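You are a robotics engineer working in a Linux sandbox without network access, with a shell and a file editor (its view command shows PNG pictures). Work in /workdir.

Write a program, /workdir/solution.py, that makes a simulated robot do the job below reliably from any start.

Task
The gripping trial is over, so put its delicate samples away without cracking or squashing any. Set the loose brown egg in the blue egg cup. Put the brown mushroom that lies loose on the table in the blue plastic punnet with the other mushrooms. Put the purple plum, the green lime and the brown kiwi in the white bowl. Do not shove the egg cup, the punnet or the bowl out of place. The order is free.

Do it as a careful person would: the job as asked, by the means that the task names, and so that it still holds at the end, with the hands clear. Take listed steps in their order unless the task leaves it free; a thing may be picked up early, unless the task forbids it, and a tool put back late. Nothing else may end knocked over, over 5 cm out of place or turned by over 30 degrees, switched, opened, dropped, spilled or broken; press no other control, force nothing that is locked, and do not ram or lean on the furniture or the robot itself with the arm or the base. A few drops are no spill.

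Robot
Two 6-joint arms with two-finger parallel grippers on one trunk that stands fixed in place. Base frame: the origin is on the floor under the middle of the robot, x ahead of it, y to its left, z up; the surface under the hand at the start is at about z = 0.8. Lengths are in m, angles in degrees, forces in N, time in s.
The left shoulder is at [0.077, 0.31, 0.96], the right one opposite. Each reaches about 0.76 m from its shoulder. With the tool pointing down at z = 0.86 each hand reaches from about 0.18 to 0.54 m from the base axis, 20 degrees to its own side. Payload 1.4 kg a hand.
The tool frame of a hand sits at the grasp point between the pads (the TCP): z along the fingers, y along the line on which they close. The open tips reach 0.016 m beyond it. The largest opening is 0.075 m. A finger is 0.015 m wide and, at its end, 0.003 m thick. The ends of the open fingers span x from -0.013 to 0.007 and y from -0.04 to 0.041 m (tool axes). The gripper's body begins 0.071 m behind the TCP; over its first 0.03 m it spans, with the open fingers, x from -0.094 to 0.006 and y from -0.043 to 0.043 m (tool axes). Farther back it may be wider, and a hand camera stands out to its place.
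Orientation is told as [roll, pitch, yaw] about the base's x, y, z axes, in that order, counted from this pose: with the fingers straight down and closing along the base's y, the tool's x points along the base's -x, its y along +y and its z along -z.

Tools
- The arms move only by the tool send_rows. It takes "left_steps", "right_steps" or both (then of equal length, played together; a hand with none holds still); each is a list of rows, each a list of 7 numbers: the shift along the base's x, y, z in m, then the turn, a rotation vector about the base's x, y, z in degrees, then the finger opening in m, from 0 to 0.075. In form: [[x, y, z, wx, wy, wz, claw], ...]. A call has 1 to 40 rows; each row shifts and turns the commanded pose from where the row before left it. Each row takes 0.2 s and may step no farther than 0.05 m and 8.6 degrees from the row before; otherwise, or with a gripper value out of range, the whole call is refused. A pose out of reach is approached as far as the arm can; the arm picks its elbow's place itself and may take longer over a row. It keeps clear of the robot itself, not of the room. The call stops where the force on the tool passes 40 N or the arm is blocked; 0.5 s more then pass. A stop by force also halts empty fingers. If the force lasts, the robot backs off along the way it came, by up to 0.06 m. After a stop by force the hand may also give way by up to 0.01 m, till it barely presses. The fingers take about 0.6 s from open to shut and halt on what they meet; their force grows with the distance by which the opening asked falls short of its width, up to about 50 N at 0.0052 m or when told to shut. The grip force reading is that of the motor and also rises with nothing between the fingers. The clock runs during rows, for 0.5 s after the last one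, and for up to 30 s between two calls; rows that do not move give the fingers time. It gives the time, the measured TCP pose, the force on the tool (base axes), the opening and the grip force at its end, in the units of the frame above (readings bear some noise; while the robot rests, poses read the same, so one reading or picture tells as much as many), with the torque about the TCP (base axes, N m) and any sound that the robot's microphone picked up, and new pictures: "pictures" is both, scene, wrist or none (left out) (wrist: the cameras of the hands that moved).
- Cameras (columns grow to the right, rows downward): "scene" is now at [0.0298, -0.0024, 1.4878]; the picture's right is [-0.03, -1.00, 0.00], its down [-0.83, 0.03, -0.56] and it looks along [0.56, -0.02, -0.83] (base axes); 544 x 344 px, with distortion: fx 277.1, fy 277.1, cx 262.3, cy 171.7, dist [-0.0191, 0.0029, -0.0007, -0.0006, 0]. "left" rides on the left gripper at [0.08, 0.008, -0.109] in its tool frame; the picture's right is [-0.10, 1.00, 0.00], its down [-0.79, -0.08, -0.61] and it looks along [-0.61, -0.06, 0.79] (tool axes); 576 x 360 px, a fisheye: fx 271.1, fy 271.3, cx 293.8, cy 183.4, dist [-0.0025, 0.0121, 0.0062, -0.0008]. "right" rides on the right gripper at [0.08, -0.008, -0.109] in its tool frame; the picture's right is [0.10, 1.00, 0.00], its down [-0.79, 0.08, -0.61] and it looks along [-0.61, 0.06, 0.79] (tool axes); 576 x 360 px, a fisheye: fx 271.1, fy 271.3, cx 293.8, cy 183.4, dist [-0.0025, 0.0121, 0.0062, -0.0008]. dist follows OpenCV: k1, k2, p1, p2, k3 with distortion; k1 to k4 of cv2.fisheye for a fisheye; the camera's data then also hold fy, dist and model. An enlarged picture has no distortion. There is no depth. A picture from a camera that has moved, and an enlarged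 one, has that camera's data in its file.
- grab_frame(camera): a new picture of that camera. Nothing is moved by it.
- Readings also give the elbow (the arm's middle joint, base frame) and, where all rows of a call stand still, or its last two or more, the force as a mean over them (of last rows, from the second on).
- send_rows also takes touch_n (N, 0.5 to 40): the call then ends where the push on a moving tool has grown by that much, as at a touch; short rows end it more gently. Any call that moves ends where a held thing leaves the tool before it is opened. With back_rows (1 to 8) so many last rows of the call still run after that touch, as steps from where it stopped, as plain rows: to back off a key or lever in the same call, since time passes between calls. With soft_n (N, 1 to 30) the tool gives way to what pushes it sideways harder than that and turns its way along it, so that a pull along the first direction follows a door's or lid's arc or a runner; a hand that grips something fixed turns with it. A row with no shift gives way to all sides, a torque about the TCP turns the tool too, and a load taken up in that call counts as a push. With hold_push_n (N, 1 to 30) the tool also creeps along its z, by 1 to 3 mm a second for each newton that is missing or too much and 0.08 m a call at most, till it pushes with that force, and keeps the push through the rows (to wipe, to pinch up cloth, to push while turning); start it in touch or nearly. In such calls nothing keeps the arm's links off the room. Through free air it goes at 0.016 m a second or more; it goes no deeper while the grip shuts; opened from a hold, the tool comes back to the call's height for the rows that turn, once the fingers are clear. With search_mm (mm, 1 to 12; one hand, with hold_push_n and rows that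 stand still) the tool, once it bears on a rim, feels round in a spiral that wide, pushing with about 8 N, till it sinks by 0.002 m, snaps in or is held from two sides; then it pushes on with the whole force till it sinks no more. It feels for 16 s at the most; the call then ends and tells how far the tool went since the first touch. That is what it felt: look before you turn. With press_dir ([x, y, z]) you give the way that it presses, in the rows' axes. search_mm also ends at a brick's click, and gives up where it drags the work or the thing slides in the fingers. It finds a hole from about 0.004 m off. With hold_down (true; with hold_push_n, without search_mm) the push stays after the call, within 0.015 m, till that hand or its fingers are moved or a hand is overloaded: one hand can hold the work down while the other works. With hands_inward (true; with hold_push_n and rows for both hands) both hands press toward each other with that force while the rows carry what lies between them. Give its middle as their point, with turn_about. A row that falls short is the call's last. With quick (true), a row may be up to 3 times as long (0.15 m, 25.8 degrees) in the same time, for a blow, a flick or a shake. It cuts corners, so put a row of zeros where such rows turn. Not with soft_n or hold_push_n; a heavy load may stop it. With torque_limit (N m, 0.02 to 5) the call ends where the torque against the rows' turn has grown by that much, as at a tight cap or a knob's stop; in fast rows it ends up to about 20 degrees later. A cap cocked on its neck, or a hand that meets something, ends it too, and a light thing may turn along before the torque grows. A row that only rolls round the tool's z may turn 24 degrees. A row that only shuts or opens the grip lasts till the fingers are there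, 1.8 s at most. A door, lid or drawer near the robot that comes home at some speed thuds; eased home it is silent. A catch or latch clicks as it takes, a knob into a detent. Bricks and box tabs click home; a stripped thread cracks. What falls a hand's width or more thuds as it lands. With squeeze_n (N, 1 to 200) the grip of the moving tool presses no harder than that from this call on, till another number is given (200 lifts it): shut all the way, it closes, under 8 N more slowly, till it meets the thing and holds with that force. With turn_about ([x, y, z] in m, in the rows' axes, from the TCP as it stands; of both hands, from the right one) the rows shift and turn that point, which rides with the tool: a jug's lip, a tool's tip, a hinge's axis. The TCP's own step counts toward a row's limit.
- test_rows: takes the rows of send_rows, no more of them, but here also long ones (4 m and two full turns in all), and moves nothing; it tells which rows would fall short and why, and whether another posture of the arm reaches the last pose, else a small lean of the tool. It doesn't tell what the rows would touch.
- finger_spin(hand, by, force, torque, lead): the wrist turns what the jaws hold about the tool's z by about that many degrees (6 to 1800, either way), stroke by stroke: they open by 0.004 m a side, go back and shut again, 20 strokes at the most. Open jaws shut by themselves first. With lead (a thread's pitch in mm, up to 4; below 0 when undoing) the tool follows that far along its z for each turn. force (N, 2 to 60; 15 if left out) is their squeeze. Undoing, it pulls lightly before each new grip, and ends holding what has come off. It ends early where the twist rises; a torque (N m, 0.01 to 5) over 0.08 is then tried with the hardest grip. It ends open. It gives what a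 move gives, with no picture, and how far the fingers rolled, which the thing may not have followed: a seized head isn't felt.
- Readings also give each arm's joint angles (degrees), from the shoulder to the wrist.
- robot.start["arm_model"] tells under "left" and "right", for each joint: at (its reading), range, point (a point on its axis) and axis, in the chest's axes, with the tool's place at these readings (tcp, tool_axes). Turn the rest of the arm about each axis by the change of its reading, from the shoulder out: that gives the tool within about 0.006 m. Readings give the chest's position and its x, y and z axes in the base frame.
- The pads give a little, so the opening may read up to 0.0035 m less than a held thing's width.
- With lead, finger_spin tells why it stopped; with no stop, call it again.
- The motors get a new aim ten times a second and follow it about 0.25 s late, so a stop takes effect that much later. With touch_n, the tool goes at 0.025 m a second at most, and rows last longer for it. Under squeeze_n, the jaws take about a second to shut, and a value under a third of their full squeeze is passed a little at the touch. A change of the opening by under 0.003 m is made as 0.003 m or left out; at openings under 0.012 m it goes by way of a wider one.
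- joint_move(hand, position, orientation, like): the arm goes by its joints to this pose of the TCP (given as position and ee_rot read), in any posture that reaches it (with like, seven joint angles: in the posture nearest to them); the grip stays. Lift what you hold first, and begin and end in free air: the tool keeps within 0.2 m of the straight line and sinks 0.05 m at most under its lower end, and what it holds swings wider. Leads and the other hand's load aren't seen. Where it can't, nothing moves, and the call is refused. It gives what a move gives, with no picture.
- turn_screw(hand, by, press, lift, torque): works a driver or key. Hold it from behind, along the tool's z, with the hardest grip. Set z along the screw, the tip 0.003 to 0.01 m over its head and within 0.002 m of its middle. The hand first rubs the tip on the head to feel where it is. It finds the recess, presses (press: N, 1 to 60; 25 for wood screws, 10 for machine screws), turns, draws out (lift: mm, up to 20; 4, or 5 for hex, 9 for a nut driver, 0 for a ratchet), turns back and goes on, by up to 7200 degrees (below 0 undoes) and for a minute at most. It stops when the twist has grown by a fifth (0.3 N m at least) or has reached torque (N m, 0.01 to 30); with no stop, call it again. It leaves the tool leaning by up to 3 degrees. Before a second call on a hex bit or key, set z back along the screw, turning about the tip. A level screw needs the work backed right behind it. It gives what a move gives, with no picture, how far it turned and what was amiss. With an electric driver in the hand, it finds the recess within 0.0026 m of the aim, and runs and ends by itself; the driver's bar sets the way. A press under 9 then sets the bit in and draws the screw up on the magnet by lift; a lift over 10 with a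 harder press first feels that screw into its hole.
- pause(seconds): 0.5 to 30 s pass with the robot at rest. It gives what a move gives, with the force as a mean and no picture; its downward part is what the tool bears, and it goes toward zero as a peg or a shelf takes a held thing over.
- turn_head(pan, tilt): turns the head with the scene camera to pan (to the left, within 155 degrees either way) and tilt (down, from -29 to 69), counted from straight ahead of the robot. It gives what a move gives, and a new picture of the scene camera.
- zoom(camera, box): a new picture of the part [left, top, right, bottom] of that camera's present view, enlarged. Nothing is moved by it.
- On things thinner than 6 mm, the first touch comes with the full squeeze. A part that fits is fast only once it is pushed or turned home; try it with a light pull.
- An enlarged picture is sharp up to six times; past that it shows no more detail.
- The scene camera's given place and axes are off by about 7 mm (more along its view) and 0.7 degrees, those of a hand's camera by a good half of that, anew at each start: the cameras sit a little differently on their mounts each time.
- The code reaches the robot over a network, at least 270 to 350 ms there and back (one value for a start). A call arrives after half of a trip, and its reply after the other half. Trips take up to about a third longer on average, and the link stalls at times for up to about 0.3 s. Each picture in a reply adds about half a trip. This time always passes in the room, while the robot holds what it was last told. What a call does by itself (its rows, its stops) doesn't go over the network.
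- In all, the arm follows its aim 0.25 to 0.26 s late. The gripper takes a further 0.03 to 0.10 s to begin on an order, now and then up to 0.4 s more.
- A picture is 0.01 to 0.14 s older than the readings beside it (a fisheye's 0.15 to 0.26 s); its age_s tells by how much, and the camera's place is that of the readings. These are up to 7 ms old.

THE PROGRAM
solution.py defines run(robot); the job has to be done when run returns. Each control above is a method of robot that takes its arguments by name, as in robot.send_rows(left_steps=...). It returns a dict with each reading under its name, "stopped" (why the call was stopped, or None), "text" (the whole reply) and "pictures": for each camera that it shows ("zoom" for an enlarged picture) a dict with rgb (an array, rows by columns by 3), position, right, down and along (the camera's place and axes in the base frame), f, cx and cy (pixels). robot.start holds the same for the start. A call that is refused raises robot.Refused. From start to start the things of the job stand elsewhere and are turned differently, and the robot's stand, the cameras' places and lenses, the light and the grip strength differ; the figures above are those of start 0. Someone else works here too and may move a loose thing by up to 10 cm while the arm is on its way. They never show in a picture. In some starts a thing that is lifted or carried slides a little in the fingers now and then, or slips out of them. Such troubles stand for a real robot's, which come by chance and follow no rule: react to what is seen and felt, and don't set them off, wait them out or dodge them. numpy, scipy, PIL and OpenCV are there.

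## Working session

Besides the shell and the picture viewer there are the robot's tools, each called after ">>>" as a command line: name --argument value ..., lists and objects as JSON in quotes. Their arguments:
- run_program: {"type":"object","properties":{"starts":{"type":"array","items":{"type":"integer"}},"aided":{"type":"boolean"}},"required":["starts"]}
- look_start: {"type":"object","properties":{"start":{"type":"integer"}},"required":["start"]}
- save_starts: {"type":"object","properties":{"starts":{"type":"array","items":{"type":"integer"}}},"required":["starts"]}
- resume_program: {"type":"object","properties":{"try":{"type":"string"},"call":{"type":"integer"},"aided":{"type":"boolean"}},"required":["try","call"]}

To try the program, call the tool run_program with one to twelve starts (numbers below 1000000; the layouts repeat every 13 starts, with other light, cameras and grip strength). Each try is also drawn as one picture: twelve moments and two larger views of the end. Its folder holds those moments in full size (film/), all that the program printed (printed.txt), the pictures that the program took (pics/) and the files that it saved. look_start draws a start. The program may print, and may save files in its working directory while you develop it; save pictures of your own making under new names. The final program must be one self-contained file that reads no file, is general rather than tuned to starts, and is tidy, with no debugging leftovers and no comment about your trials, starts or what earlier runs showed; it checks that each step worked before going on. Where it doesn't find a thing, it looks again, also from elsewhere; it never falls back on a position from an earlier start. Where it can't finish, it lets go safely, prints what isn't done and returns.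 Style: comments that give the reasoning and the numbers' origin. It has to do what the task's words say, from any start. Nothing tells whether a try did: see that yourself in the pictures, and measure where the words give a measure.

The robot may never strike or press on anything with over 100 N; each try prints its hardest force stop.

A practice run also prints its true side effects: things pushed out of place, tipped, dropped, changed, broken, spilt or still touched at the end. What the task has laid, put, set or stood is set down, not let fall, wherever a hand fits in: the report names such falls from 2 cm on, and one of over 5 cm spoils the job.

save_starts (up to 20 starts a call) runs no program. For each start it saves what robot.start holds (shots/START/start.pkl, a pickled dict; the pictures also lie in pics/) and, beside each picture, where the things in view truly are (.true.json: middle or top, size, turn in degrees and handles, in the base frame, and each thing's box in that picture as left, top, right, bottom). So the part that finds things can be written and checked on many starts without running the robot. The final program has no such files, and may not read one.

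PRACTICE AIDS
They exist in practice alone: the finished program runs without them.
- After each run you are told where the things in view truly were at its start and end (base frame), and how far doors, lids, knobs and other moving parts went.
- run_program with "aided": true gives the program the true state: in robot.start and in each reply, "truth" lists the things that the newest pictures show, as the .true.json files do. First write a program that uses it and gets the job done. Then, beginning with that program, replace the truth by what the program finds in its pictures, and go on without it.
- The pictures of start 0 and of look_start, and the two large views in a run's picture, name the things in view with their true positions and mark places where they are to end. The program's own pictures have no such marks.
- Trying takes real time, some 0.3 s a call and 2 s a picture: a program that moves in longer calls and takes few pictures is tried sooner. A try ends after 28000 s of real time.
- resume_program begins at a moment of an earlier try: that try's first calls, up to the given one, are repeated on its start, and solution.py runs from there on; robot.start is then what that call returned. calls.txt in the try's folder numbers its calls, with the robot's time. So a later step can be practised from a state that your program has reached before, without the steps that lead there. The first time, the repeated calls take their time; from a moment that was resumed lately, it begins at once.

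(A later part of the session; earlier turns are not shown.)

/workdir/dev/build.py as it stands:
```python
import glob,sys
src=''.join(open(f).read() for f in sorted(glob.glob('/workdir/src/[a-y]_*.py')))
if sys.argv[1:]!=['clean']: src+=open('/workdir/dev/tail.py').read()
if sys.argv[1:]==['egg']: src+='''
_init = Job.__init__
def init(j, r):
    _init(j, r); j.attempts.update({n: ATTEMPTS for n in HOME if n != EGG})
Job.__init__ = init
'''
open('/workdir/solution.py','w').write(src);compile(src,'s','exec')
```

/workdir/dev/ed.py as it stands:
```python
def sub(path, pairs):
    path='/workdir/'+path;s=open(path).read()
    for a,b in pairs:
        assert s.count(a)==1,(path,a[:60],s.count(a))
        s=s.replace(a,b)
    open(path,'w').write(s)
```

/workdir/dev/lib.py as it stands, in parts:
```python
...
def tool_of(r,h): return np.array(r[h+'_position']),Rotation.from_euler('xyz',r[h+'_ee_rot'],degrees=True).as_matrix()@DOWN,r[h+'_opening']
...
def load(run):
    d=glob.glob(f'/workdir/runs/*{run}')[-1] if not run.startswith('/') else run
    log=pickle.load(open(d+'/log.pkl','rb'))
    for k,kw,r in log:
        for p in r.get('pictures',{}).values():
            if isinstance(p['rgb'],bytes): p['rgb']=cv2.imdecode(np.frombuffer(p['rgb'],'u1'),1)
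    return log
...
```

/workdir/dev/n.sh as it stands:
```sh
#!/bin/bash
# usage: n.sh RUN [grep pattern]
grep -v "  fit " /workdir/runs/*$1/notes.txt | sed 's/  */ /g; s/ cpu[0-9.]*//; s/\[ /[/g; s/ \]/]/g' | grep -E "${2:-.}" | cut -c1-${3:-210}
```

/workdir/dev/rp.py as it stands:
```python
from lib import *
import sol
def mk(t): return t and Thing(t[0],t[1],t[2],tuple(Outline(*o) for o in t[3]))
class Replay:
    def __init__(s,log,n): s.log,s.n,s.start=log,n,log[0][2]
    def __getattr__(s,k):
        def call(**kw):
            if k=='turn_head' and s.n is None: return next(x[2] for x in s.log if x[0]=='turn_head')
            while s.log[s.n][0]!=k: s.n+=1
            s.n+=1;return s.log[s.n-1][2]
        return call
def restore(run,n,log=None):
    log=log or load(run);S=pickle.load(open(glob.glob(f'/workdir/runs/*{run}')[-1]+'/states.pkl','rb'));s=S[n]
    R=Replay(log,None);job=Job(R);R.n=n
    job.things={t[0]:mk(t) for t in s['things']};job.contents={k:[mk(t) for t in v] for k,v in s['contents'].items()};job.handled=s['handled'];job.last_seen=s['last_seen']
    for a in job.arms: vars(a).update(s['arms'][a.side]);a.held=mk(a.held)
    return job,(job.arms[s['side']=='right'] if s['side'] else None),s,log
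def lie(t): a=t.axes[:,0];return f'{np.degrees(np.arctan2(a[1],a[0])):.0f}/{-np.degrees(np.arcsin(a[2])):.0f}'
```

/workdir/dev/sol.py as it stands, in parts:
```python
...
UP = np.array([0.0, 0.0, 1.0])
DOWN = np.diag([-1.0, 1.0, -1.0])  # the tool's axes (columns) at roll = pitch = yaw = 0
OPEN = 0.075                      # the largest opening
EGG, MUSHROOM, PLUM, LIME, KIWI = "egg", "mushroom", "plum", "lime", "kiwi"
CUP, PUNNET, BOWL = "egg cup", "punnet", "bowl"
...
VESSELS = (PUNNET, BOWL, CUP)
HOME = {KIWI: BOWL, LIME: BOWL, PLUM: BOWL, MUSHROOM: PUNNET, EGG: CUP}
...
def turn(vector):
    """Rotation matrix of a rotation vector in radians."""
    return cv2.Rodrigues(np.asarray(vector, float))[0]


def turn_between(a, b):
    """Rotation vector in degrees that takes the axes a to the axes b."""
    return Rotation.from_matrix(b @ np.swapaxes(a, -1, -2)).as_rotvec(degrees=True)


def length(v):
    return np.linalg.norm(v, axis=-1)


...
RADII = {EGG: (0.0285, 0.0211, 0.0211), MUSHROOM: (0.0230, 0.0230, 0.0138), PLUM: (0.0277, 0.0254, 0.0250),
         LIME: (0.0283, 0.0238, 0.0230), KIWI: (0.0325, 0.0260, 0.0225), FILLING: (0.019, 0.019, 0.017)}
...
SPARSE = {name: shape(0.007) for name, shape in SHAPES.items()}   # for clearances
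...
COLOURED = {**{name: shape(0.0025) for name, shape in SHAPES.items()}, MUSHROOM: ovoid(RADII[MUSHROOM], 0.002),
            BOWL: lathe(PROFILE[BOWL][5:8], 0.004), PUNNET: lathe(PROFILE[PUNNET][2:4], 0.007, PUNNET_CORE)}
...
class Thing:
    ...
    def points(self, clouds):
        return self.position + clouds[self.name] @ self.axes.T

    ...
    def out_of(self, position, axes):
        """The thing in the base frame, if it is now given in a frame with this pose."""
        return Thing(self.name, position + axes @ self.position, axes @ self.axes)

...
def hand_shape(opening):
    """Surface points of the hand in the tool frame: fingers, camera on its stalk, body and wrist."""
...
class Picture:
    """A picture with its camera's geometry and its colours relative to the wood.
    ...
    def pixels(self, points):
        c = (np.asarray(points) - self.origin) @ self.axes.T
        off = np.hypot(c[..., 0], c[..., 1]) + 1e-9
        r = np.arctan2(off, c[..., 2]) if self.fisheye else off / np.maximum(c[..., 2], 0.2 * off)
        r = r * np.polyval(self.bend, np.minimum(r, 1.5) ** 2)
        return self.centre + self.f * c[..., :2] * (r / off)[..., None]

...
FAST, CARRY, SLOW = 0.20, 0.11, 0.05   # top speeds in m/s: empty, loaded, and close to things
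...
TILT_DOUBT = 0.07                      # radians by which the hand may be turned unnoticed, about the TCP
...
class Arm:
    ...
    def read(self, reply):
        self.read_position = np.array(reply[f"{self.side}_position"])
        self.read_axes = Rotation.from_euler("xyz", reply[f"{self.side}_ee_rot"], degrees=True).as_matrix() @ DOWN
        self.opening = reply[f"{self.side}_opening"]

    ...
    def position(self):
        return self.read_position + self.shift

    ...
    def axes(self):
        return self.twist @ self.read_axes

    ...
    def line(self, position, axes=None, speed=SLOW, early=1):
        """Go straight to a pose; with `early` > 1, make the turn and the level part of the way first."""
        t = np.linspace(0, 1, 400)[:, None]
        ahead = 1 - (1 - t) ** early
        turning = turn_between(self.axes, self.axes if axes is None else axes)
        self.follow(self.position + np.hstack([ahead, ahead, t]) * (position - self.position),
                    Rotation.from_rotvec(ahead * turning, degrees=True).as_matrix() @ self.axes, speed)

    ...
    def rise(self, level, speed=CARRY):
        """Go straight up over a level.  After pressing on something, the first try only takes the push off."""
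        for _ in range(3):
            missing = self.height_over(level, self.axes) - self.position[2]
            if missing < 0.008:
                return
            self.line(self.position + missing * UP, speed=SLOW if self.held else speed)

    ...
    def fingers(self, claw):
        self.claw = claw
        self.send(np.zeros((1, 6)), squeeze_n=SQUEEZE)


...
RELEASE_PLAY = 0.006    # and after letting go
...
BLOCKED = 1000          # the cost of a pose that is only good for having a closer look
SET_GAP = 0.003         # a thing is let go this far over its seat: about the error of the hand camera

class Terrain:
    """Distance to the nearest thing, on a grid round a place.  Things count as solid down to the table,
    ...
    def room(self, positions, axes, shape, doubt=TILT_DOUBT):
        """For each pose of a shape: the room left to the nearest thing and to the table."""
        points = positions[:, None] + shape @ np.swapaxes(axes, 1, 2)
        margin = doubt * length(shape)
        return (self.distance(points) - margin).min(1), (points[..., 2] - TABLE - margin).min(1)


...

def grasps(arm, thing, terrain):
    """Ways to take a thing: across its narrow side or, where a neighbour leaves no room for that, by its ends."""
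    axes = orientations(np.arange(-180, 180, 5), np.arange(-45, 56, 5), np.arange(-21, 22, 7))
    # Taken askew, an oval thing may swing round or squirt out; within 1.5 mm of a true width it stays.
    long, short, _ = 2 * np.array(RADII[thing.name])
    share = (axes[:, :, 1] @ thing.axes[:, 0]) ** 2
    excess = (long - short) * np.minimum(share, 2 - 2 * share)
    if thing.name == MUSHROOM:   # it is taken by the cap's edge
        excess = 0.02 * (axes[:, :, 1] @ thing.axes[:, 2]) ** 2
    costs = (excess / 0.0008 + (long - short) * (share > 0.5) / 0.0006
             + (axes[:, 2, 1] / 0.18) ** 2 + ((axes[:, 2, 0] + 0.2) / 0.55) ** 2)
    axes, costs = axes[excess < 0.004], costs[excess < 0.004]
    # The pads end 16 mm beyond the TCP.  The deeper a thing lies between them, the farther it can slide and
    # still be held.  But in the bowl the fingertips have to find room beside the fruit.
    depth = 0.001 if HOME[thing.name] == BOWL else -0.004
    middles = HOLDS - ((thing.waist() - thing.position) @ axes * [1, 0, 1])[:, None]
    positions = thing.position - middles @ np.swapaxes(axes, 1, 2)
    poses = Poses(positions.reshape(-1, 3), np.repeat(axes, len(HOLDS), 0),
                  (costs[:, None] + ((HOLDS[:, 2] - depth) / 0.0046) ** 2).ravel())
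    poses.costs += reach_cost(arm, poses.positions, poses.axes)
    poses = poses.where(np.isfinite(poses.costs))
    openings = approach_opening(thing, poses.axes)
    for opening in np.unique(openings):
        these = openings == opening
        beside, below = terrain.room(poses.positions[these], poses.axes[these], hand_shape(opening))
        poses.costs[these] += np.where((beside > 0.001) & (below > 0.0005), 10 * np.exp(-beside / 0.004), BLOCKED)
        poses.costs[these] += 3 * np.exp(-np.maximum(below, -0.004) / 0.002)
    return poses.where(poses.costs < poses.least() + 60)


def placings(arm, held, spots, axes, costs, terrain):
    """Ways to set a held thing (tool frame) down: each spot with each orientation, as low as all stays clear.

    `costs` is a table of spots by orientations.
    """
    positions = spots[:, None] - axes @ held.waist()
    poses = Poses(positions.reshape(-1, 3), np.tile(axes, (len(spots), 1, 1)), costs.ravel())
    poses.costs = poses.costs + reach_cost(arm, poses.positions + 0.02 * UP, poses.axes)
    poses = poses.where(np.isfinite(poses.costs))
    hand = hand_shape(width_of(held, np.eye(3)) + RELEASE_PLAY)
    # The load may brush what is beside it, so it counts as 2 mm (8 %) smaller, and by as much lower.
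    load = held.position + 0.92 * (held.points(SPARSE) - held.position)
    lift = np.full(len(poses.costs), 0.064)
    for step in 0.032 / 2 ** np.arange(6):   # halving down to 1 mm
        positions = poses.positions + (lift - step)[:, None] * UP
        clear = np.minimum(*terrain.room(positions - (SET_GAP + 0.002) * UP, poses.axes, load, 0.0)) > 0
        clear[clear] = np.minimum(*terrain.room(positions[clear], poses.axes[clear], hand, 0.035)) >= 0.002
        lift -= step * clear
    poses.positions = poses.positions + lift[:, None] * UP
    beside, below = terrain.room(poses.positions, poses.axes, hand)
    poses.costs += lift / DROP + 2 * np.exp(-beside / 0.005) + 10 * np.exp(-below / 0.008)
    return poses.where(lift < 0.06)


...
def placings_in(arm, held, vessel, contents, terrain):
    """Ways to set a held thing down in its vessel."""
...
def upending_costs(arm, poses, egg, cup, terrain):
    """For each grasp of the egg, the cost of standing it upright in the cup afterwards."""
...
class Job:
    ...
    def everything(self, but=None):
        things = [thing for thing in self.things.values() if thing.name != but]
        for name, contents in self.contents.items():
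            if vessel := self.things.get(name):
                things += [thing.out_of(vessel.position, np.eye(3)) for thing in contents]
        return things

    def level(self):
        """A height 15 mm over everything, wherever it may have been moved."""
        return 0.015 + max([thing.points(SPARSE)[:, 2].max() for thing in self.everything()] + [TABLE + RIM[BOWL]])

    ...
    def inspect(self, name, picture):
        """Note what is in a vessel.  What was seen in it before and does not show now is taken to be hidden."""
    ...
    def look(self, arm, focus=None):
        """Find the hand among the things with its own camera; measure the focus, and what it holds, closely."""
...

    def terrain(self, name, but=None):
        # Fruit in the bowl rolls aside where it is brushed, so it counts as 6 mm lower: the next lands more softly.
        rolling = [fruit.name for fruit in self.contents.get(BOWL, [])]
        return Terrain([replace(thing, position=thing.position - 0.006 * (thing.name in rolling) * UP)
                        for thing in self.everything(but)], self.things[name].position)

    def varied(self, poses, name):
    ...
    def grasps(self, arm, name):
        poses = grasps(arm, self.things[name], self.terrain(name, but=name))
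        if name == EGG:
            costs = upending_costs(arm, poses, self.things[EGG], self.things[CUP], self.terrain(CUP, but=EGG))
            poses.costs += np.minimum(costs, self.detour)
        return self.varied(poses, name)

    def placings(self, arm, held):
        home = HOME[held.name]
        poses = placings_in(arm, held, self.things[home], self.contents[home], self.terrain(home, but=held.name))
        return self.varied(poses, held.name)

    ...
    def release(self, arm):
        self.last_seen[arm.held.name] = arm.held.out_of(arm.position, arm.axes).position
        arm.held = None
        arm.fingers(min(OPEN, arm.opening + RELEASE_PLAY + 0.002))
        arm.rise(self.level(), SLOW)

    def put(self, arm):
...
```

```bash
cd /workdir/dev; cat > rc.py <<'E'
from rp import *
import json
def pic(run,n):
    b=f'/workdir/runs/{run}/pics/{n}';j=json.load(open(b+'.json'));j['rgb']=cv2.imread(b+'.png')[...,::-1].copy();return j
class Fake:
    def __init__(s,ps): s.ps=list(ps)
    def grab_frame(s,camera): return {'pictures':{camera:s.ps.pop(0)}}
    def zoom(s,**k): return {'pictures':{'zoom':s.ps.pop(0)}}
def pose_arm(arm,log,p):
    r=log[0][2];q=r['pictures'][arm.side];pos,ax,_=tool_of(r,arm.side)
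    C=lambda q:np.array([q['right'],q['down'],q['along']]).T
    arm.read_axes=Rotation.from_matrix(C(p)@C(q).T@ax).as_matrix();arm.read_position=np.array(p['position'])-arm.read_axes@ax.T@(np.array(q['position'])-pos)
def hpr(R):
    e = Rotation.from_matrix(R @ DOWN.T).as_euler('ZXY', degrees=True); return np.array([e[0], -e[2], e[1]]).round(0)
E
cat > t.py <<'E'
from rc import *
run='033_start8015';S=pickle.load(open(f'/workdir/runs/{run}/states.pkl','rb'));log=load(run)
ns=[n for n,s in S.items() if s['focus']==BOWL];print(ns,[S[n]['arms']['right']['held'] and S[n]['arms']['right']['held'][0] for n in ns])
n=[n for n in ns if S[n]['arms']['right']['held'] is None][1]
job,arm,s,log=restore(run,n,log)
ps=[pic('032_start8015',k) for k in('071_right','072_zoom','074_zoom')]
pose_arm(arm,log,ps[0]);job.robot=Fake(ps);print('before',[(t.name,t.position*1000) for t in job.contents[BOWL]])
job.inspect(BOWL,job.look(arm,BOWL));print([(t.name,t.position*1000,lie(t)) for t in job.contents[BOWL]])
n=[n for n in ns if S[n]['arms']['right']['held'] and S[n]['arms']['right']['held'][0]==PLUM][0]
held=mk(S[n]['arms']['right']['held']);print(held.position*1000);job.things.pop(PLUM)
def show():
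  for a in job.arms:
    P=job.placings(a,held)
    for i in P.costs.argsort()[[0,5,30]] if len(P.costs)>30 else []: print(a.side,round(P.costs[i],1),(P.positions[i]+P.axes[i]@held.position-job.things[BOWL].position)*1000,hpr(P.axes[i]))
show()
job.contents[BOWL]=[Thing(KIWI,np.array([.006,.02,.035]),turn(UP*0.4)),Thing(LIME,np.array([-.027,-.02,.048]),turn(UP*-0.7))];show()
E
python t.py
```

```text
[31, 38, 56, 63, 81, 88] ['kiwi', None, 'lime', None, 'plum', None]
before [('kiwi', array([15. , 22.4, 35.7]))]
[('kiwi', array([18.5, 23.2, 37.5]), '63/11'), ('lime', array([-22.2, -15.9,  51.6]), '47/5')]
[-5.7  0.  -0.2]
left 15.6 [-30.  30.  75.] [-47.  52.   0.]
left 16.1 [-18.  36.  74.] [-62.  52.   0.]
left 17.4 [-18.  30.  78.] [-62.  44.  18.]
right 14.9 [ 24. -24.  72.] [-7. 44. 18.]
right 15.6 [ 30. -18.  75.] [-22.  52.  18.]
right 16.3 [ 42. -12.  74.] [-22.  60.  18.]
left 15.7 [-30.  30.  74.] [-47.  52.   0.]
left 16.6 [-24.  36.  76.] [-62.  52.   0.]
left 17.0 [-30.  30.  77.] [-62.  52.   0.]
right 13.5 [ 30. -18.  63.] [-7. 52.  0.]
right 14.1 [36. -6. 69.] [-7. 52. 18.]
right 14.8 [ 18. -12.  73.] [-7. 44. 18.]
```

```bash
cd /workdir/dev; ./n.sh 033_start8015 "look right|release|ARRIVED bowl" 200 | head -22; cat >> t.py <<'E'
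job,arm,s,log=restore(run,n,log)
job.contents[BOWL]=[Thing(KIWI,np.array([.0185,.0232,.0375]),turn(UP*1.1)),Thing(LIME,np.array([-.0222,-.0159,.0516]),turn(UP*0.8))]
ps=[pic('032_start8015',k) for k in('092_right','093_zoom')]
pose_arm(arm,log,ps[0]);job.robot=Fake(ps);print('before',arm.shift*1000,turn_between(np.eye(3),arm.twist),arm.position*1000,hpr(arm.axes),job.things[BOWL].position*1000)
of=sol.fit;OL=[]
def f(things,*a):
    r=of(things,*a)
    if len(a)>1: print([(t.name,len(t.outlines[0].rays),t.outlines[0].traced,round(m*1000,1)) for t,m in zip(r.things,r.misses)],r.shift*1000,turn_between(np.eye(3),r.twist));OL[:]=[t.outlines[0] for t in things]
    return r
sol.fit=f;wide=Picture(ps[0],arm.wood,arm)
p=job.look(arm,BOWL);print('after',arm.shift*1000,turn_between(np.eye(3),arm.twist),arm.position*1000,job.things[BOWL].position*1000,arm.held.position*1000)
im=cv2.resize(p.rgb[...,::-1].astype('u1'),None,fx=2,fy=2)
for o in OL:
    for q in wide.pixels(o.origin+0.1*o.rays): cv2.circle(im,tuple(int(v) for v in (2*q).round()),2,(0,0,255),-1)
for t in job.everything():
    for q in p.pixels(t.points(COLOURED if t.name in VESSELS else SPARSE))[::3]: cv2.circle(im,tuple(int(v) for v in (2*q).round()),1,(255,0,0),-1)
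cv2.imwrite('m1.png',im[:400])
E
python t.py | tail -5
```

```text
#21 t=29 look right kiwi at[471.8 -45.6 905.1][49. 24. -2.] shift[-7.2 0. -0.8] twist[-2.8 -0.4 4.] h46/d-2 err[-9.5 5.1 -0.1]
#25 t=33 look right kiwi at[485.7 -35.3 860.4][45. 25. -0.] shift[-8.4 0.7 -1.4] twist[-3.1 -0.6 4.2] h46/d-1 err[-9.3 3.6 0.1]
#32 t=48 look right bowl at[633.1 -64.5 952.2][51. 53. -1.] shift[-7.2 2.3 -4.6] twist[-2.6 -1.8 3.1] h0/d-0 err[-8.4 4.5 0.1] held[-7.1 -0.1 0.5] err[-7.9 2.1 -0.4]
#33 t=55 ARRIVED bowl at[645.6 -40.5 839.4][52. 51. 0.]
 release [648.7 -36.8 844.6] h54/d-31 err[-9.3 5.2 -0.4] true [658. -42. 845.] None
#39 t=61 look right bowl at[628.3 -62.2 954.2][53. 52. -0.] shift[-7.1 3.9 -6.] twist[-2.4 -1.9 3.2] h0/d-0 err[-8.9 3.5 0.1]
#46 t=81 look right lime at[486.6 -136. 908.7][-44. 8. -1.] shift[-11.1 1.5 -2.5] twist[-1.6 0.3 4.6] h135/d-8 err[-7.4 2.4 -1.3]
#50 t=85 look right lime at[496.6 -137.5 858.3][-45. 10. -0.] shift[-11. 0.8 -2.2] twist[-1.7 0.6 4.8] h135/d-8 err[-7.5 1.8 -1.4]
#57 t=106 look right bowl at[592.9 -92.5 912.4][37. 37. -2.] shift[-7.5 2.3 -5.] twist[-2.6 -1.7 3.9] h0/d-0 err[-9.5 5.9 0.1] held[-2. 0. -0.4] err[-8.1 6.4 -1.1]
#58 t=113 ARRIVED bowl at[606.8 -77. 843.6][38. 36. -0.]
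 release [607.9 -76.1 845.] h-142/d22 err[-9.1 6.9 -1.] true [617. -83. 846.] None
#64 t=119 look right bowl at[586. -90.3 914.9][38. 35. 0.] shift[-7.8 4.1 -6.1] twist[-2.3 -1.3 4.1] h0/d-0 err[-9.4 4.2 0.2]
#71 t=137 look right plum at[574.2 -235.8 907.][25. 30. 1.] shift[-8. 2. -4.3] twist[-1.9 -0.5 3.9] h-147/d83 err[-10.9 3.8 0.2]
#75 t=141 look right plum at[589.2 -225.3 863.][25. 30. -0.] shift[-8.6 1.6 -2.1] twist[-2.2 -0.5 3.9] h-148/d80 err[-10.5 3.8 -0.1]
#82 t=158 look right bowl at[589.4 -73.8 927.3][52. 44. -1.] shift[-7.1 2.4 -5.9] twist[-2.4 -2.1 3.4] h0/d-0 err[-9.5 5.2 0.1] held[-7. 0.7 3.2] err[-7.8 6.4 -2.1]
#83 t=164 ARRIVED bowl at[603.8 -53.6 868.7][53. 44. -0.]
 release [607.7 -47.5 871.3] h6/d83 err[-8.3 7.5 -2.7] true [616. -55. 874.] None
#89 t=169 look right bowl at[588. -75.7 936.9][53. 44. -0.] shift[-7.6 4.4 -6.2] twist[-2.1 -2.1 3.8] h0/d-0 err[-9.5 4. 0.2]
 release [600.6 167.4 835.7] h95/d19 err[-10.4 2.4 -5.1] true [611. 165. 840.8] 28
 release [614.2 363.7 875.5] h-106/d80 err[-14.8 4.7 -0.5] true [629. 359. 876.] 168
right 14.8 [ 18. -12.  73.] [-7. 44. 18.]
before [-8.6  1.6 -2.1] [-2.2 -0.5  3.9] [632.8 -71.7 950.8] [-23.  52.  16.] [633.1 -59.9 800.1]
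[('bowl', 39, False, 0.2)] [-4.1 -3.  -1. ] [-1.   2.7  0.1]
[('bowl', 44, True, 0.2)] [-1.8  0.8 -3.4] [-2.8  1.4  0.1]
after [-10.4   2.5  -5.5] [-4.9  1.   4. ] [630.9 -70.9 947.4] [633.2 -60.1 800.1] [-6.4  1.4  1.2]
```

View /workdir/dev/m1.png

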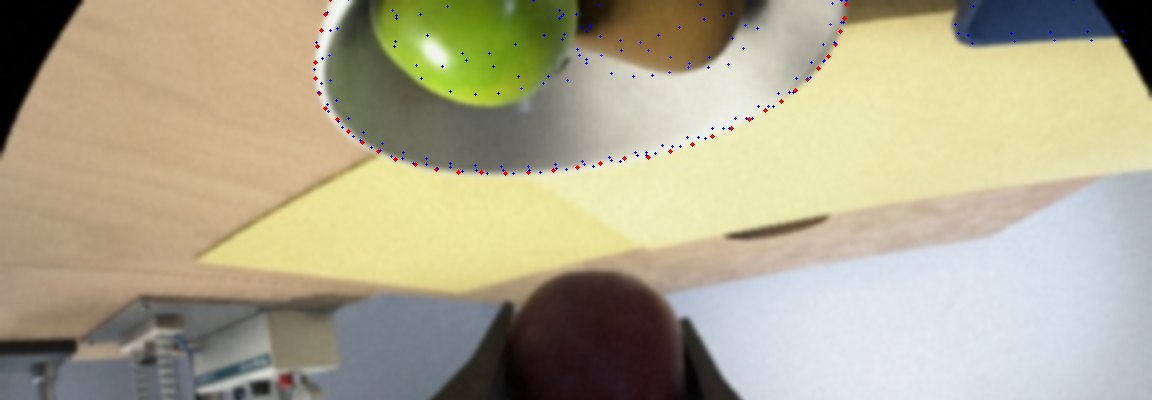

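```bash
cd /workdir; cat > solution.py <<'E'
import numpy as np
def run(robot):
    def show(r):
        print(r.get('right_position'), r.get('right_ee_rot'), r.get('right_opening'), r.get('right_ft_force'), [(t['name'], t['centre']) for t in r.get('truth') or [] if t['name'] in ('plum','lime','kiwi','cereal bowl')])
    print(robot.start['text'][:300])
    show(robot.start)
    show(robot.grab_frame(camera='right'))
    robot.zoom(camera='scene', box=[240,110,340,200])
    o = robot.start['right_opening']
    show(robot.send_rows(right_steps=[[0,0,0,0,0,0,o+0.008]], squeeze_n=6, pictures='wrist'))
    show(robot.send_rows(right_steps=[[0,0,0.008,0,0,0,o+0.008]]*6, pictures='wrist'))
E
```

```text
(no output)
```

>>> resume_program --try "032_start8015" --call 78 --aided true

```text
start 8015: the program ran to its end; ended at 155 s after 4 calls; force stops 0; side effects: plum is still touched; picture: runs/034_start8015/film.png
truly, at the start (base frame, m): egg middle [0.492, 0.46, 0.82], turned -160.0 degrees; egg cup middle [0.627, 0.36, 0.831], turned 133.0 degrees; brown mushroom middle [0.502, 0.121, 0.819], turned -30.0 degrees; mushroom punnet middle [0.64, 0.159, 0.825], turned -90.0 degrees; plum middle [0.604, -0.227, 0.827]; cereal bowl middle [0.642, -0.065, 0.834], turned -1.0 degrees; lime middle [0.506, -0.142, 0.824]; kiwi middle [0.5, -0.037, 0.823]; small brown mushroom middle [0.618, 0.222, 0.82], turned 109.0 degrees; white mushroom middle [0.66, 0.194, 0.819], turned 10.0 degrees; small brown mushroom middle [0.615, 0.098, 0.821], turned -50.0 degrees; small brown mushroom middle [0.645, 0.134, 0.82], turned 42.0 degrees; white mushroom middle [0.682, 0.129, 0.818], turned -132.0 degrees
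truly, at the end (base frame, m): egg middle [0.492, 0.46, 0.82], turned -160.0 degrees; egg cup middle [0.627, 0.36, 0.831], turned 133.0 degrees; brown mushroom middle [0.502, 0.121, 0.819], turned -30.0 degrees; mushroom punnet middle [0.64, 0.159, 0.825], turned -90.0 degrees; plum middle [0.681, -0.08, 0.86]; cereal bowl middle [0.642, -0.065, 0.834], turned -1.0 degrees; lime middle [0.614, -0.085, 0.852]; kiwi middle [0.652, -0.045, 0.835]; small brown mushroom middle [0.615, 0.098, 0.821], turned -50.0 degrees; white mushroom middle [0.682, 0.129, 0.818], turned -132.0 degrees; small brown mushroom middle [0.645, 0.134, 0.82], turned 42.0 degrees; white mushroom middle [0.66, 0.194, 0.819], turned 10.0 degrees; small brown mushroom middle [0.618, 0.222, 0.82], turned 109.0 degrees; small foam sheet middle [0.959, -0.316, 0.802], turned -90.0 degrees; large foam sheet middle [0.949, 0.186, 0.807], turned -90.0 degrees
time: 150.1
left_position: [0.261, 0.6213, 0.9856]
left_ee_rot: [0.0, -12.9, 54.8]
left_ft_force: [-0.1, 0.5, 0.0]
left_moment: [-0.01, 0.0, 0.01]
left_opening: 0.075
left_grasp_force: 0.0
left_joint angles: [-57.9, 21.5, 0.0, 76.8, 68.8, 89.3, -3.0]
left_elbow: [0.1218, 0.3991, 1.2058]
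right_positi
[0.6769, -0.0782, 0.8739] [33.9, -45.8, -52.5] 0.046 [-0.8, 0.4, 2.0] [('plum', [0.677, -0.08, 0.873]), ('cereal bowl', [0.642, -0.065, 0.834]), ('lime', [0.614, -0.085, 0.852]), ('kiwi', [0.653, -0.046, 0.835])]
None None None None [('plum', [0.677, -0.08, 0.873]), ('cereal bowl', [0.642, -0.065, 0.834]), ('lime', [0.614, -0.085, 0.852]), ('kiwi', [0.653, -0.046, 0.835])]
[0.6767, -0.0782, 0.8727] [33.7, -45.7, -52.3] 0.0542 [-3.6, -1.7, 0.9] [('plum', [0.682, -0.08, 0.861]), ('cereal bowl', [0.642, -0.065, 0.834]), ('lime', [0.614, -0.085, 0.852]), ('kiwi', [0.653, -0.046, 0.835])]
[0.678, -0.0783, 0.9039] [32.7, -45.5, -51.5] 0.054 [0.0, 0.6, -2.1] [('plum', [0.681, -0.08, 0.86]), ('cereal bowl', [0.642, -0.065, 0.834]), ('lime', [0.614, -0.085, 0.852]), ('kiwi', [0.652, -0.045, 0.835])]
```

```bash
cd /workdir; cat > solution.py <<'E'
import numpy as np
def run(robot):
    def show(r):
        print(r.get('right_position'), r.get('right_opening'), r.get('right_ft_force'), [t['centre'] for t in r.get('truth') or [] if t['name'] in ('plum',)])
    o = robot.start['right_opening']
    show(robot.start)
    for i in range(9):
        show(robot.send_rows(right_steps=[[0,0,0.004,0,0,0,o]]*2, pictures='wrist'))
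E
```

```text
(no output)
```

>>> resume_program --try "032_start8015" --call 79 --aided true

```text
start 8015: the program ran to its end; ended at 165 s after 9 calls; force stops 0; side effects: none; picture: runs/035_start8015/film.png
truly, at the start (base frame, m): egg middle [0.492, 0.46, 0.82], turned -160.0 degrees; egg cup middle [0.627, 0.36, 0.831], turned 133.0 degrees; brown mushroom middle [0.502, 0.121, 0.819], turned -30.0 degrees; mushroom punnet middle [0.64, 0.159, 0.825], turned -90.0 degrees; plum middle [0.604, -0.227, 0.827]; cereal bowl middle [0.642, -0.065, 0.834], turned -1.0 degrees; lime middle [0.506, -0.142, 0.824]; kiwi middle [0.5, -0.037, 0.823]; small brown mushroom middle [0.618, 0.222, 0.82], turned 109.0 degrees; white mushroom middle [0.66, 0.194, 0.819], turned 10.0 degrees; small brown mushroom middle [0.615, 0.098, 0.821], turned -50.0 degrees; small brown mushroom middle [0.645, 0.134, 0.82], turned 42.0 degrees; white mushroom middle [0.682, 0.129, 0.818], turned -132.0 degrees
truly, at the end (base frame, m): egg middle [0.492, 0.46, 0.82], turned -160.0 degrees; egg cup middle [0.627, 0.36, 0.831], turned 133.0 degrees; brown mushroom middle [0.502, 0.121, 0.819], turned -30.0 degrees; mushroom punnet middle [0.64, 0.159, 0.825], turned -90.0 degrees; plum middle [0.664, -0.096, 0.851]; cereal bowl middle [0.642, -0.065, 0.834], turned -1.0 degrees; lime middle [0.614, -0.085, 0.851]; kiwi middle [0.652, -0.045, 0.835]; small brown mushroom middle [0.615, 0.098, 0.821], turned -50.0 degrees; white mushroom middle [0.682, 0.129, 0.818], turned -132.0 degrees; small brown mushroom middle [0.645, 0.134, 0.82], turned 42.0 degrees; white mushroom middle [0.66, 0.194, 0.819], turned 10.0 degrees; small brown mushroom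 middle [0.618, 0.222, 0.82], turned 109.0 degrees; small foam sheet middle [0.959, -0.316, 0.802], turned -90.0 degrees; large foam sheet middle [0.949, 0.186, 0.807], turned -90.0 degrees
[0.6766, -0.0783, 0.8728] 0.0542 [-4.4, -1.4, 0.6] [[0.682, -0.08, 0.861]]
[0.6767, -0.0776, 0.8757] 0.0542 [-13.8, -6.6, -0.2] [[0.682, -0.079, 0.861]]
[0.6767, -0.0788, 0.8794] 0.054 [7.4, 4.9, -1.3] [[0.682, -0.078, 0.862]]
[0.6758, -0.0791, 0.8807] 0.054 [-2.2, -0.6, -2.0] [[0.682, -0.079, 0.861]]
[0.6771, -0.0787, 0.8898] 0.0542 [-2.8, -0.9, -1.8] [[0.682, -0.078, 0.861]]
[0.6771, -0.0794, 0.8956] 0.054 [-3.2, -1.8, -3.0] [[0.682, -0.08, 0.861]]
[0.677, -0.0794, 0.9016] 0.054 [-2.8, -2.2, -3.1] [[0.681, -0.081, 0.86]]
[0.6782, -0.0791, 0.912] 0.054 [-2.3, 0.8, -2.5] [[0.661, -0.097, 0.851]]
[0.678, -0.0788, 0.9195] 0.054 [0.3, 0.4, -2.6] [[0.664, -0.096, 0.851]]
[0.6788, -0.0786, 0.9311] 0.054 [-2.1, 0.0, -2.3] [[0.664, -0.096, 0.851]]
```

```bash
cd /workdir; cat > solution.py <<'E'
import numpy as np
def run(robot):
    def show(r):
        print(r.get('right_position'), r.get('right_opening'), r.get('right_ft_force'), [t['centre'] for t in r.get('truth') or [] if t['name'] in ('plum',)])
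    show(robot.start)
    show(robot.grab_frame(camera='right'))
    show(robot.grab_frame(camera='scene'))
E
```

```text
(no output)
```

>>> resume_program --try "032_start8015" --call 80 --aided true

```text
start 8015: the program ran to its end; ended at 155 s after 2 calls; force stops 0; side effects: plum is still touched; picture: runs/036_start8015/film.png
truly, at the start (base frame, m): egg middle [0.492, 0.46, 0.82], turned -160.0 degrees; egg cup middle [0.627, 0.36, 0.831], turned 133.0 degrees; brown mushroom middle [0.502, 0.121, 0.819], turned -30.0 degrees; mushroom punnet middle [0.64, 0.159, 0.825], turned -90.0 degrees; plum middle [0.604, -0.227, 0.827]; cereal bowl middle [0.642, -0.065, 0.834], turned -1.0 degrees; lime middle [0.506, -0.142, 0.824]; kiwi middle [0.5, -0.037, 0.823]; small brown mushroom middle [0.618, 0.222, 0.82], turned 109.0 degrees; white mushroom middle [0.66, 0.194, 0.819], turned 10.0 degrees; small brown mushroom middle [0.615, 0.098, 0.821], turned -50.0 degrees; small brown mushroom middle [0.645, 0.134, 0.82], turned 42.0 degrees; white mushroom middle [0.682, 0.129, 0.818], turned -132.0 degrees
truly, at the end (base frame, m): egg middle [0.492, 0.46, 0.82], turned -160.0 degrees; egg cup middle [0.627, 0.36, 0.831], turned 133.0 degrees; brown mushroom middle [0.502, 0.121, 0.819], turned -30.0 degrees; mushroom punnet middle [0.64, 0.159, 0.825], turned -90.0 degrees; plum middle [0.685, -0.077, 0.896]; cereal bowl middle [0.642, -0.065, 0.834], turned -1.0 degrees; lime middle [0.614, -0.086, 0.852]; kiwi middle [0.653, -0.046, 0.835]; small brown mushroom middle [0.615, 0.098, 0.821], turned -50.0 degrees; white mushroom middle [0.682, 0.129, 0.818], turned -132.0 degrees; small brown mushroom middle [0.645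, 0.134, 0.82], turned 42.0 degrees; white mushroom middle [0.66, 0.194, 0.819], turned 10.0 degrees; small brown mushroom middle [0.618, 0.222, 0.82], turned 109.0 degrees; small foam sheet middle [0.959, -0.316, 0.802], turned -90.0 degrees; large foam sheet middle [0.949, 0.186, 0.807], turned -90.0 degrees
[0.6781, -0.0783, 0.9165] 0.0542 [-0.9, -0.2, -2.8] [[0.685, -0.077, 0.896]]
None None None [[0.685, -0.077, 0.896]]
None None None [[0.685, -0.077, 0.896]]
```

```bash
cd /workdir/dev; cat > t.py <<'E'
from ed import sub
sub('src/e_job.py',[('''    def terrain(self, name, but=None):
        # Fruit in the bowl rolls aside where it is brushed, so it counts as 6 mm lower: the next lands more softly.
        rolling = [fruit.name for fruit in self.contents.get(BOWL, [])]
        return Terrain([replace(thing, position=thing.position - 0.006 * (thing.name in rolling) * UP)
                        for thing in self.everything(but)], self.things[name].position)
''','''    def terrain(self, around, but=None):
        # Fruit in the bowl rolls aside where it is brushed, so it counts as 6 mm lower: the next lands more softly.
        rolling = [fruit.name for fruit in self.contents.get(BOWL, [])]
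        return Terrain([replace(thing, position=thing.position - 0.006 * (thing.name in rolling) * UP)
                        for thing in self.everything(but)], around.position)
'''),
('''        poses = grasps(arm, self.things[name], self.terrain(name, but=name))
        if name == EGG:
            costs = upending_costs(arm, poses, self.things[EGG], self.things[CUP], self.terrain(CUP, but=EGG))
''','''        thing = self.things[name]
        poses = grasps(arm, thing, self.terrain(thing, but=name))
        if name == EGG:
            costs = upending_costs(arm, poses, thing, self.things[CUP], self.terrain(self.things[CUP], but=EGG))
'''),
('''        home = HOME[held.name]
        poses = placings_in(arm, held, self.things[home], self.contents[home], self.terrain(home, but=held.name))
''','''        vessel = self.things[HOME[held.name]]
        poses = placings_in(arm, held, vessel, self.contents[vessel.name], self.terrain(vessel, but=held.name))
'''),
('''        self.last_seen[arm.held.name] = arm.held.out_of(arm.position, arm.axes).position
        arm.held = None
        arm.fingers(min(OPEN, arm.opening + RELEASE_PLAY + 0.002))
        arm.rise(self.level(), SLOW)
''','''        """Let go and rise.  A thing that turns as it settles could jam between the fingers and be lifted again,
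        so they open wider, as far as each centimetre of the way up makes room, until they clear its length."""
        thing, arm.held = arm.held.out_of(arm.position, arm.axes), None
        self.last_seen[thing.name] = thing.position
        terrain, claw = self.terrain(thing), min(OPEN, arm.opening + RELEASE_PLAY + 0.002)
        for _ in range(4):
            claw = widest_opening(arm, terrain, claw)
            if claw > arm.claw:
                arm.fingers(claw)
            if claw > 2 * RADII[thing.name][0] + RELEASE_PLAY:
                break
            arm.line(arm.position + 0.01 * UP)
        arm.rise(self.level(), SLOW)
''')])
sub('src/d_plan.py',[('''def grasps(arm, thing, terrain):''','''def widest_opening(arm, terrain, opening):
    """From this opening on, the widest at which the hand stays 3 mm clear, in the gripper's least steps."""
    for wider in np.arange(opening + 0.0035, OPEN, 0.0035):
        if np.min(terrain.room(arm.position[None], arm.axes[None], hand_shape(wider), SET_DOUBT)) < 0.003:
            break
        opening = wider
    return opening


def grasps(arm, thing, terrain):'''),
('''hand, 0.035)) >= 0.002''','''hand, SET_DOUBT)) >= 0.002'''),
('''SET_GAP = 0.003         # a thing''','''SET_DOUBT = TILT_DOUBT / 2   # less caution where each millimetre of margin adds to a thing's fall
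SET_GAP = 0.003         # a thing''')])
E
python t.py; grep -n "self.terrain(\|\.terrain(" ../src/*.py *.py | grep -v "^sol.py\|^t.py" | cut -c1-150; sed -n 7,14p ../src/d_plan.py
```

```text
../src/e_job.py:368:        poses = grasps(arm, thing, self.terrain(thing, but=name))
../src/e_job.py:370:            costs = upending_costs(arm, poses, thing, self.things[CUP], self.terrain(self.things[CUP], but=EGG))
../src/e_job.py:376:        poses = placings_in(arm, held, vessel, self.contents[vessel.name], self.terrain(vessel, but=held.name))
../src/e_job.py:415:        terrain, claw = self.terrain(thing), min(OPEN, arm.opening + RELEASE_PLAY + 0.002)
# Places for a thing along the middle line of the wedge-shaped pads (tool frame), from deep to shallow.
HOLDS = np.array([(-0.0036 + 0.43 * z, 0, z) for z in (-0.001, 0.002, 0.005, 0.008)])
APPROACH_PLAY = 0.022   # by how much the fingers are wider than a thing on the way down to it
RELEASE_PLAY = 0.006    # and after letting go
DROP = 0.003            # each so much by which it is let go higher costs 1
BLOCKED = 1000          # the cost of a pose that is only good for having a closer look
SET_DOUBT = TILT_DOUBT / 2   # less caution where each millimetre of margin adds to a thing's fall
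SET_GAP = 0.003         # a thing is let go this far over its seat: about the error of the hand camera
```

```bash
cd /workdir/dev; cat > t.py <<'E'
from ed import sub
sub('src/d_plan.py',[('''SET_DOUBT = TILT_DOUBT / 2   # less caution where each millimetre of margin adds to a thing's fall
SET_GAP = 0.003         # a thing is let go this far over its seat: about the error of the hand camera
''','''SET_GAP = 0.003         # a thing is let go this far over its seat: about the error of the hand camera
SET_DOUBT = 0.035       # half of TILT_DOUBT, for where each millimetre of margin adds to a thing's fall
''')])
E
python t.py; cat > dr3.py <<'E'
import glob,re,pickle,sys,numpy as np
NM={"egg":'egg',"brown mushroom":'mushroom',"plum":'plum',"lime":'lime',"kiwi":'kiwi'}
rows=[]
for d in sorted(glob.glob('/workdir/runs/*')):
    r=d.split('/')[-1]
    if r[:3] not in sys.argv[1:]: continue
    try: log=pickle.load(open(d+'/log.pkl','rb'));txt=open(d+'/notes.txt').read()
    except: continue
    took={int(a):b for a,b in re.findall(r'#(\d+) TOOK (\w+)',txt)}
    def c(n,name):
        return next((np.array(t['centre'])*1000-[0,0,800] for t in log[n][2].get('truth') or [] if NM.get(t['name'],t['name'])==name),None)
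    s=''
    for n,where in re.findall(r'#(\d+) t=\d+ ARRIVED (bowl|punnet|egg cup|None)',txt):
        n=int(n);name=took[max(t for t in took if t<n)];m=n+2;cl=[]
        while m<len(log) and log[m][0]=='send_rows':
            rows_=log[m][1].get('left_steps') or log[m][1].get('right_steps')
            if 'squeeze_n' in log[m][1]: cl.append(round(rows_[0][6]*1000))
            m+=1
        z=[p[2] for k in range(n+1,m) if (p:=c(k,name)) is not None]
        if len(z)>1:
            up=max(b-min(z[:i+1]) for i,b in enumerate(z));s+=f' {name[:4]} {z[0]-z[-1]:.0f}'+(f'^{up:.0f}' if up>2 else '')+str(cl).replace(' ','')
    k=int(r.split('start')[1]);rows.append((k%13,r,s))
for r in sorted(rows): print(*r)
E
python dr3.py 028 029 033 | grep '\^' ; python build.py
```

```text
(no output)
```

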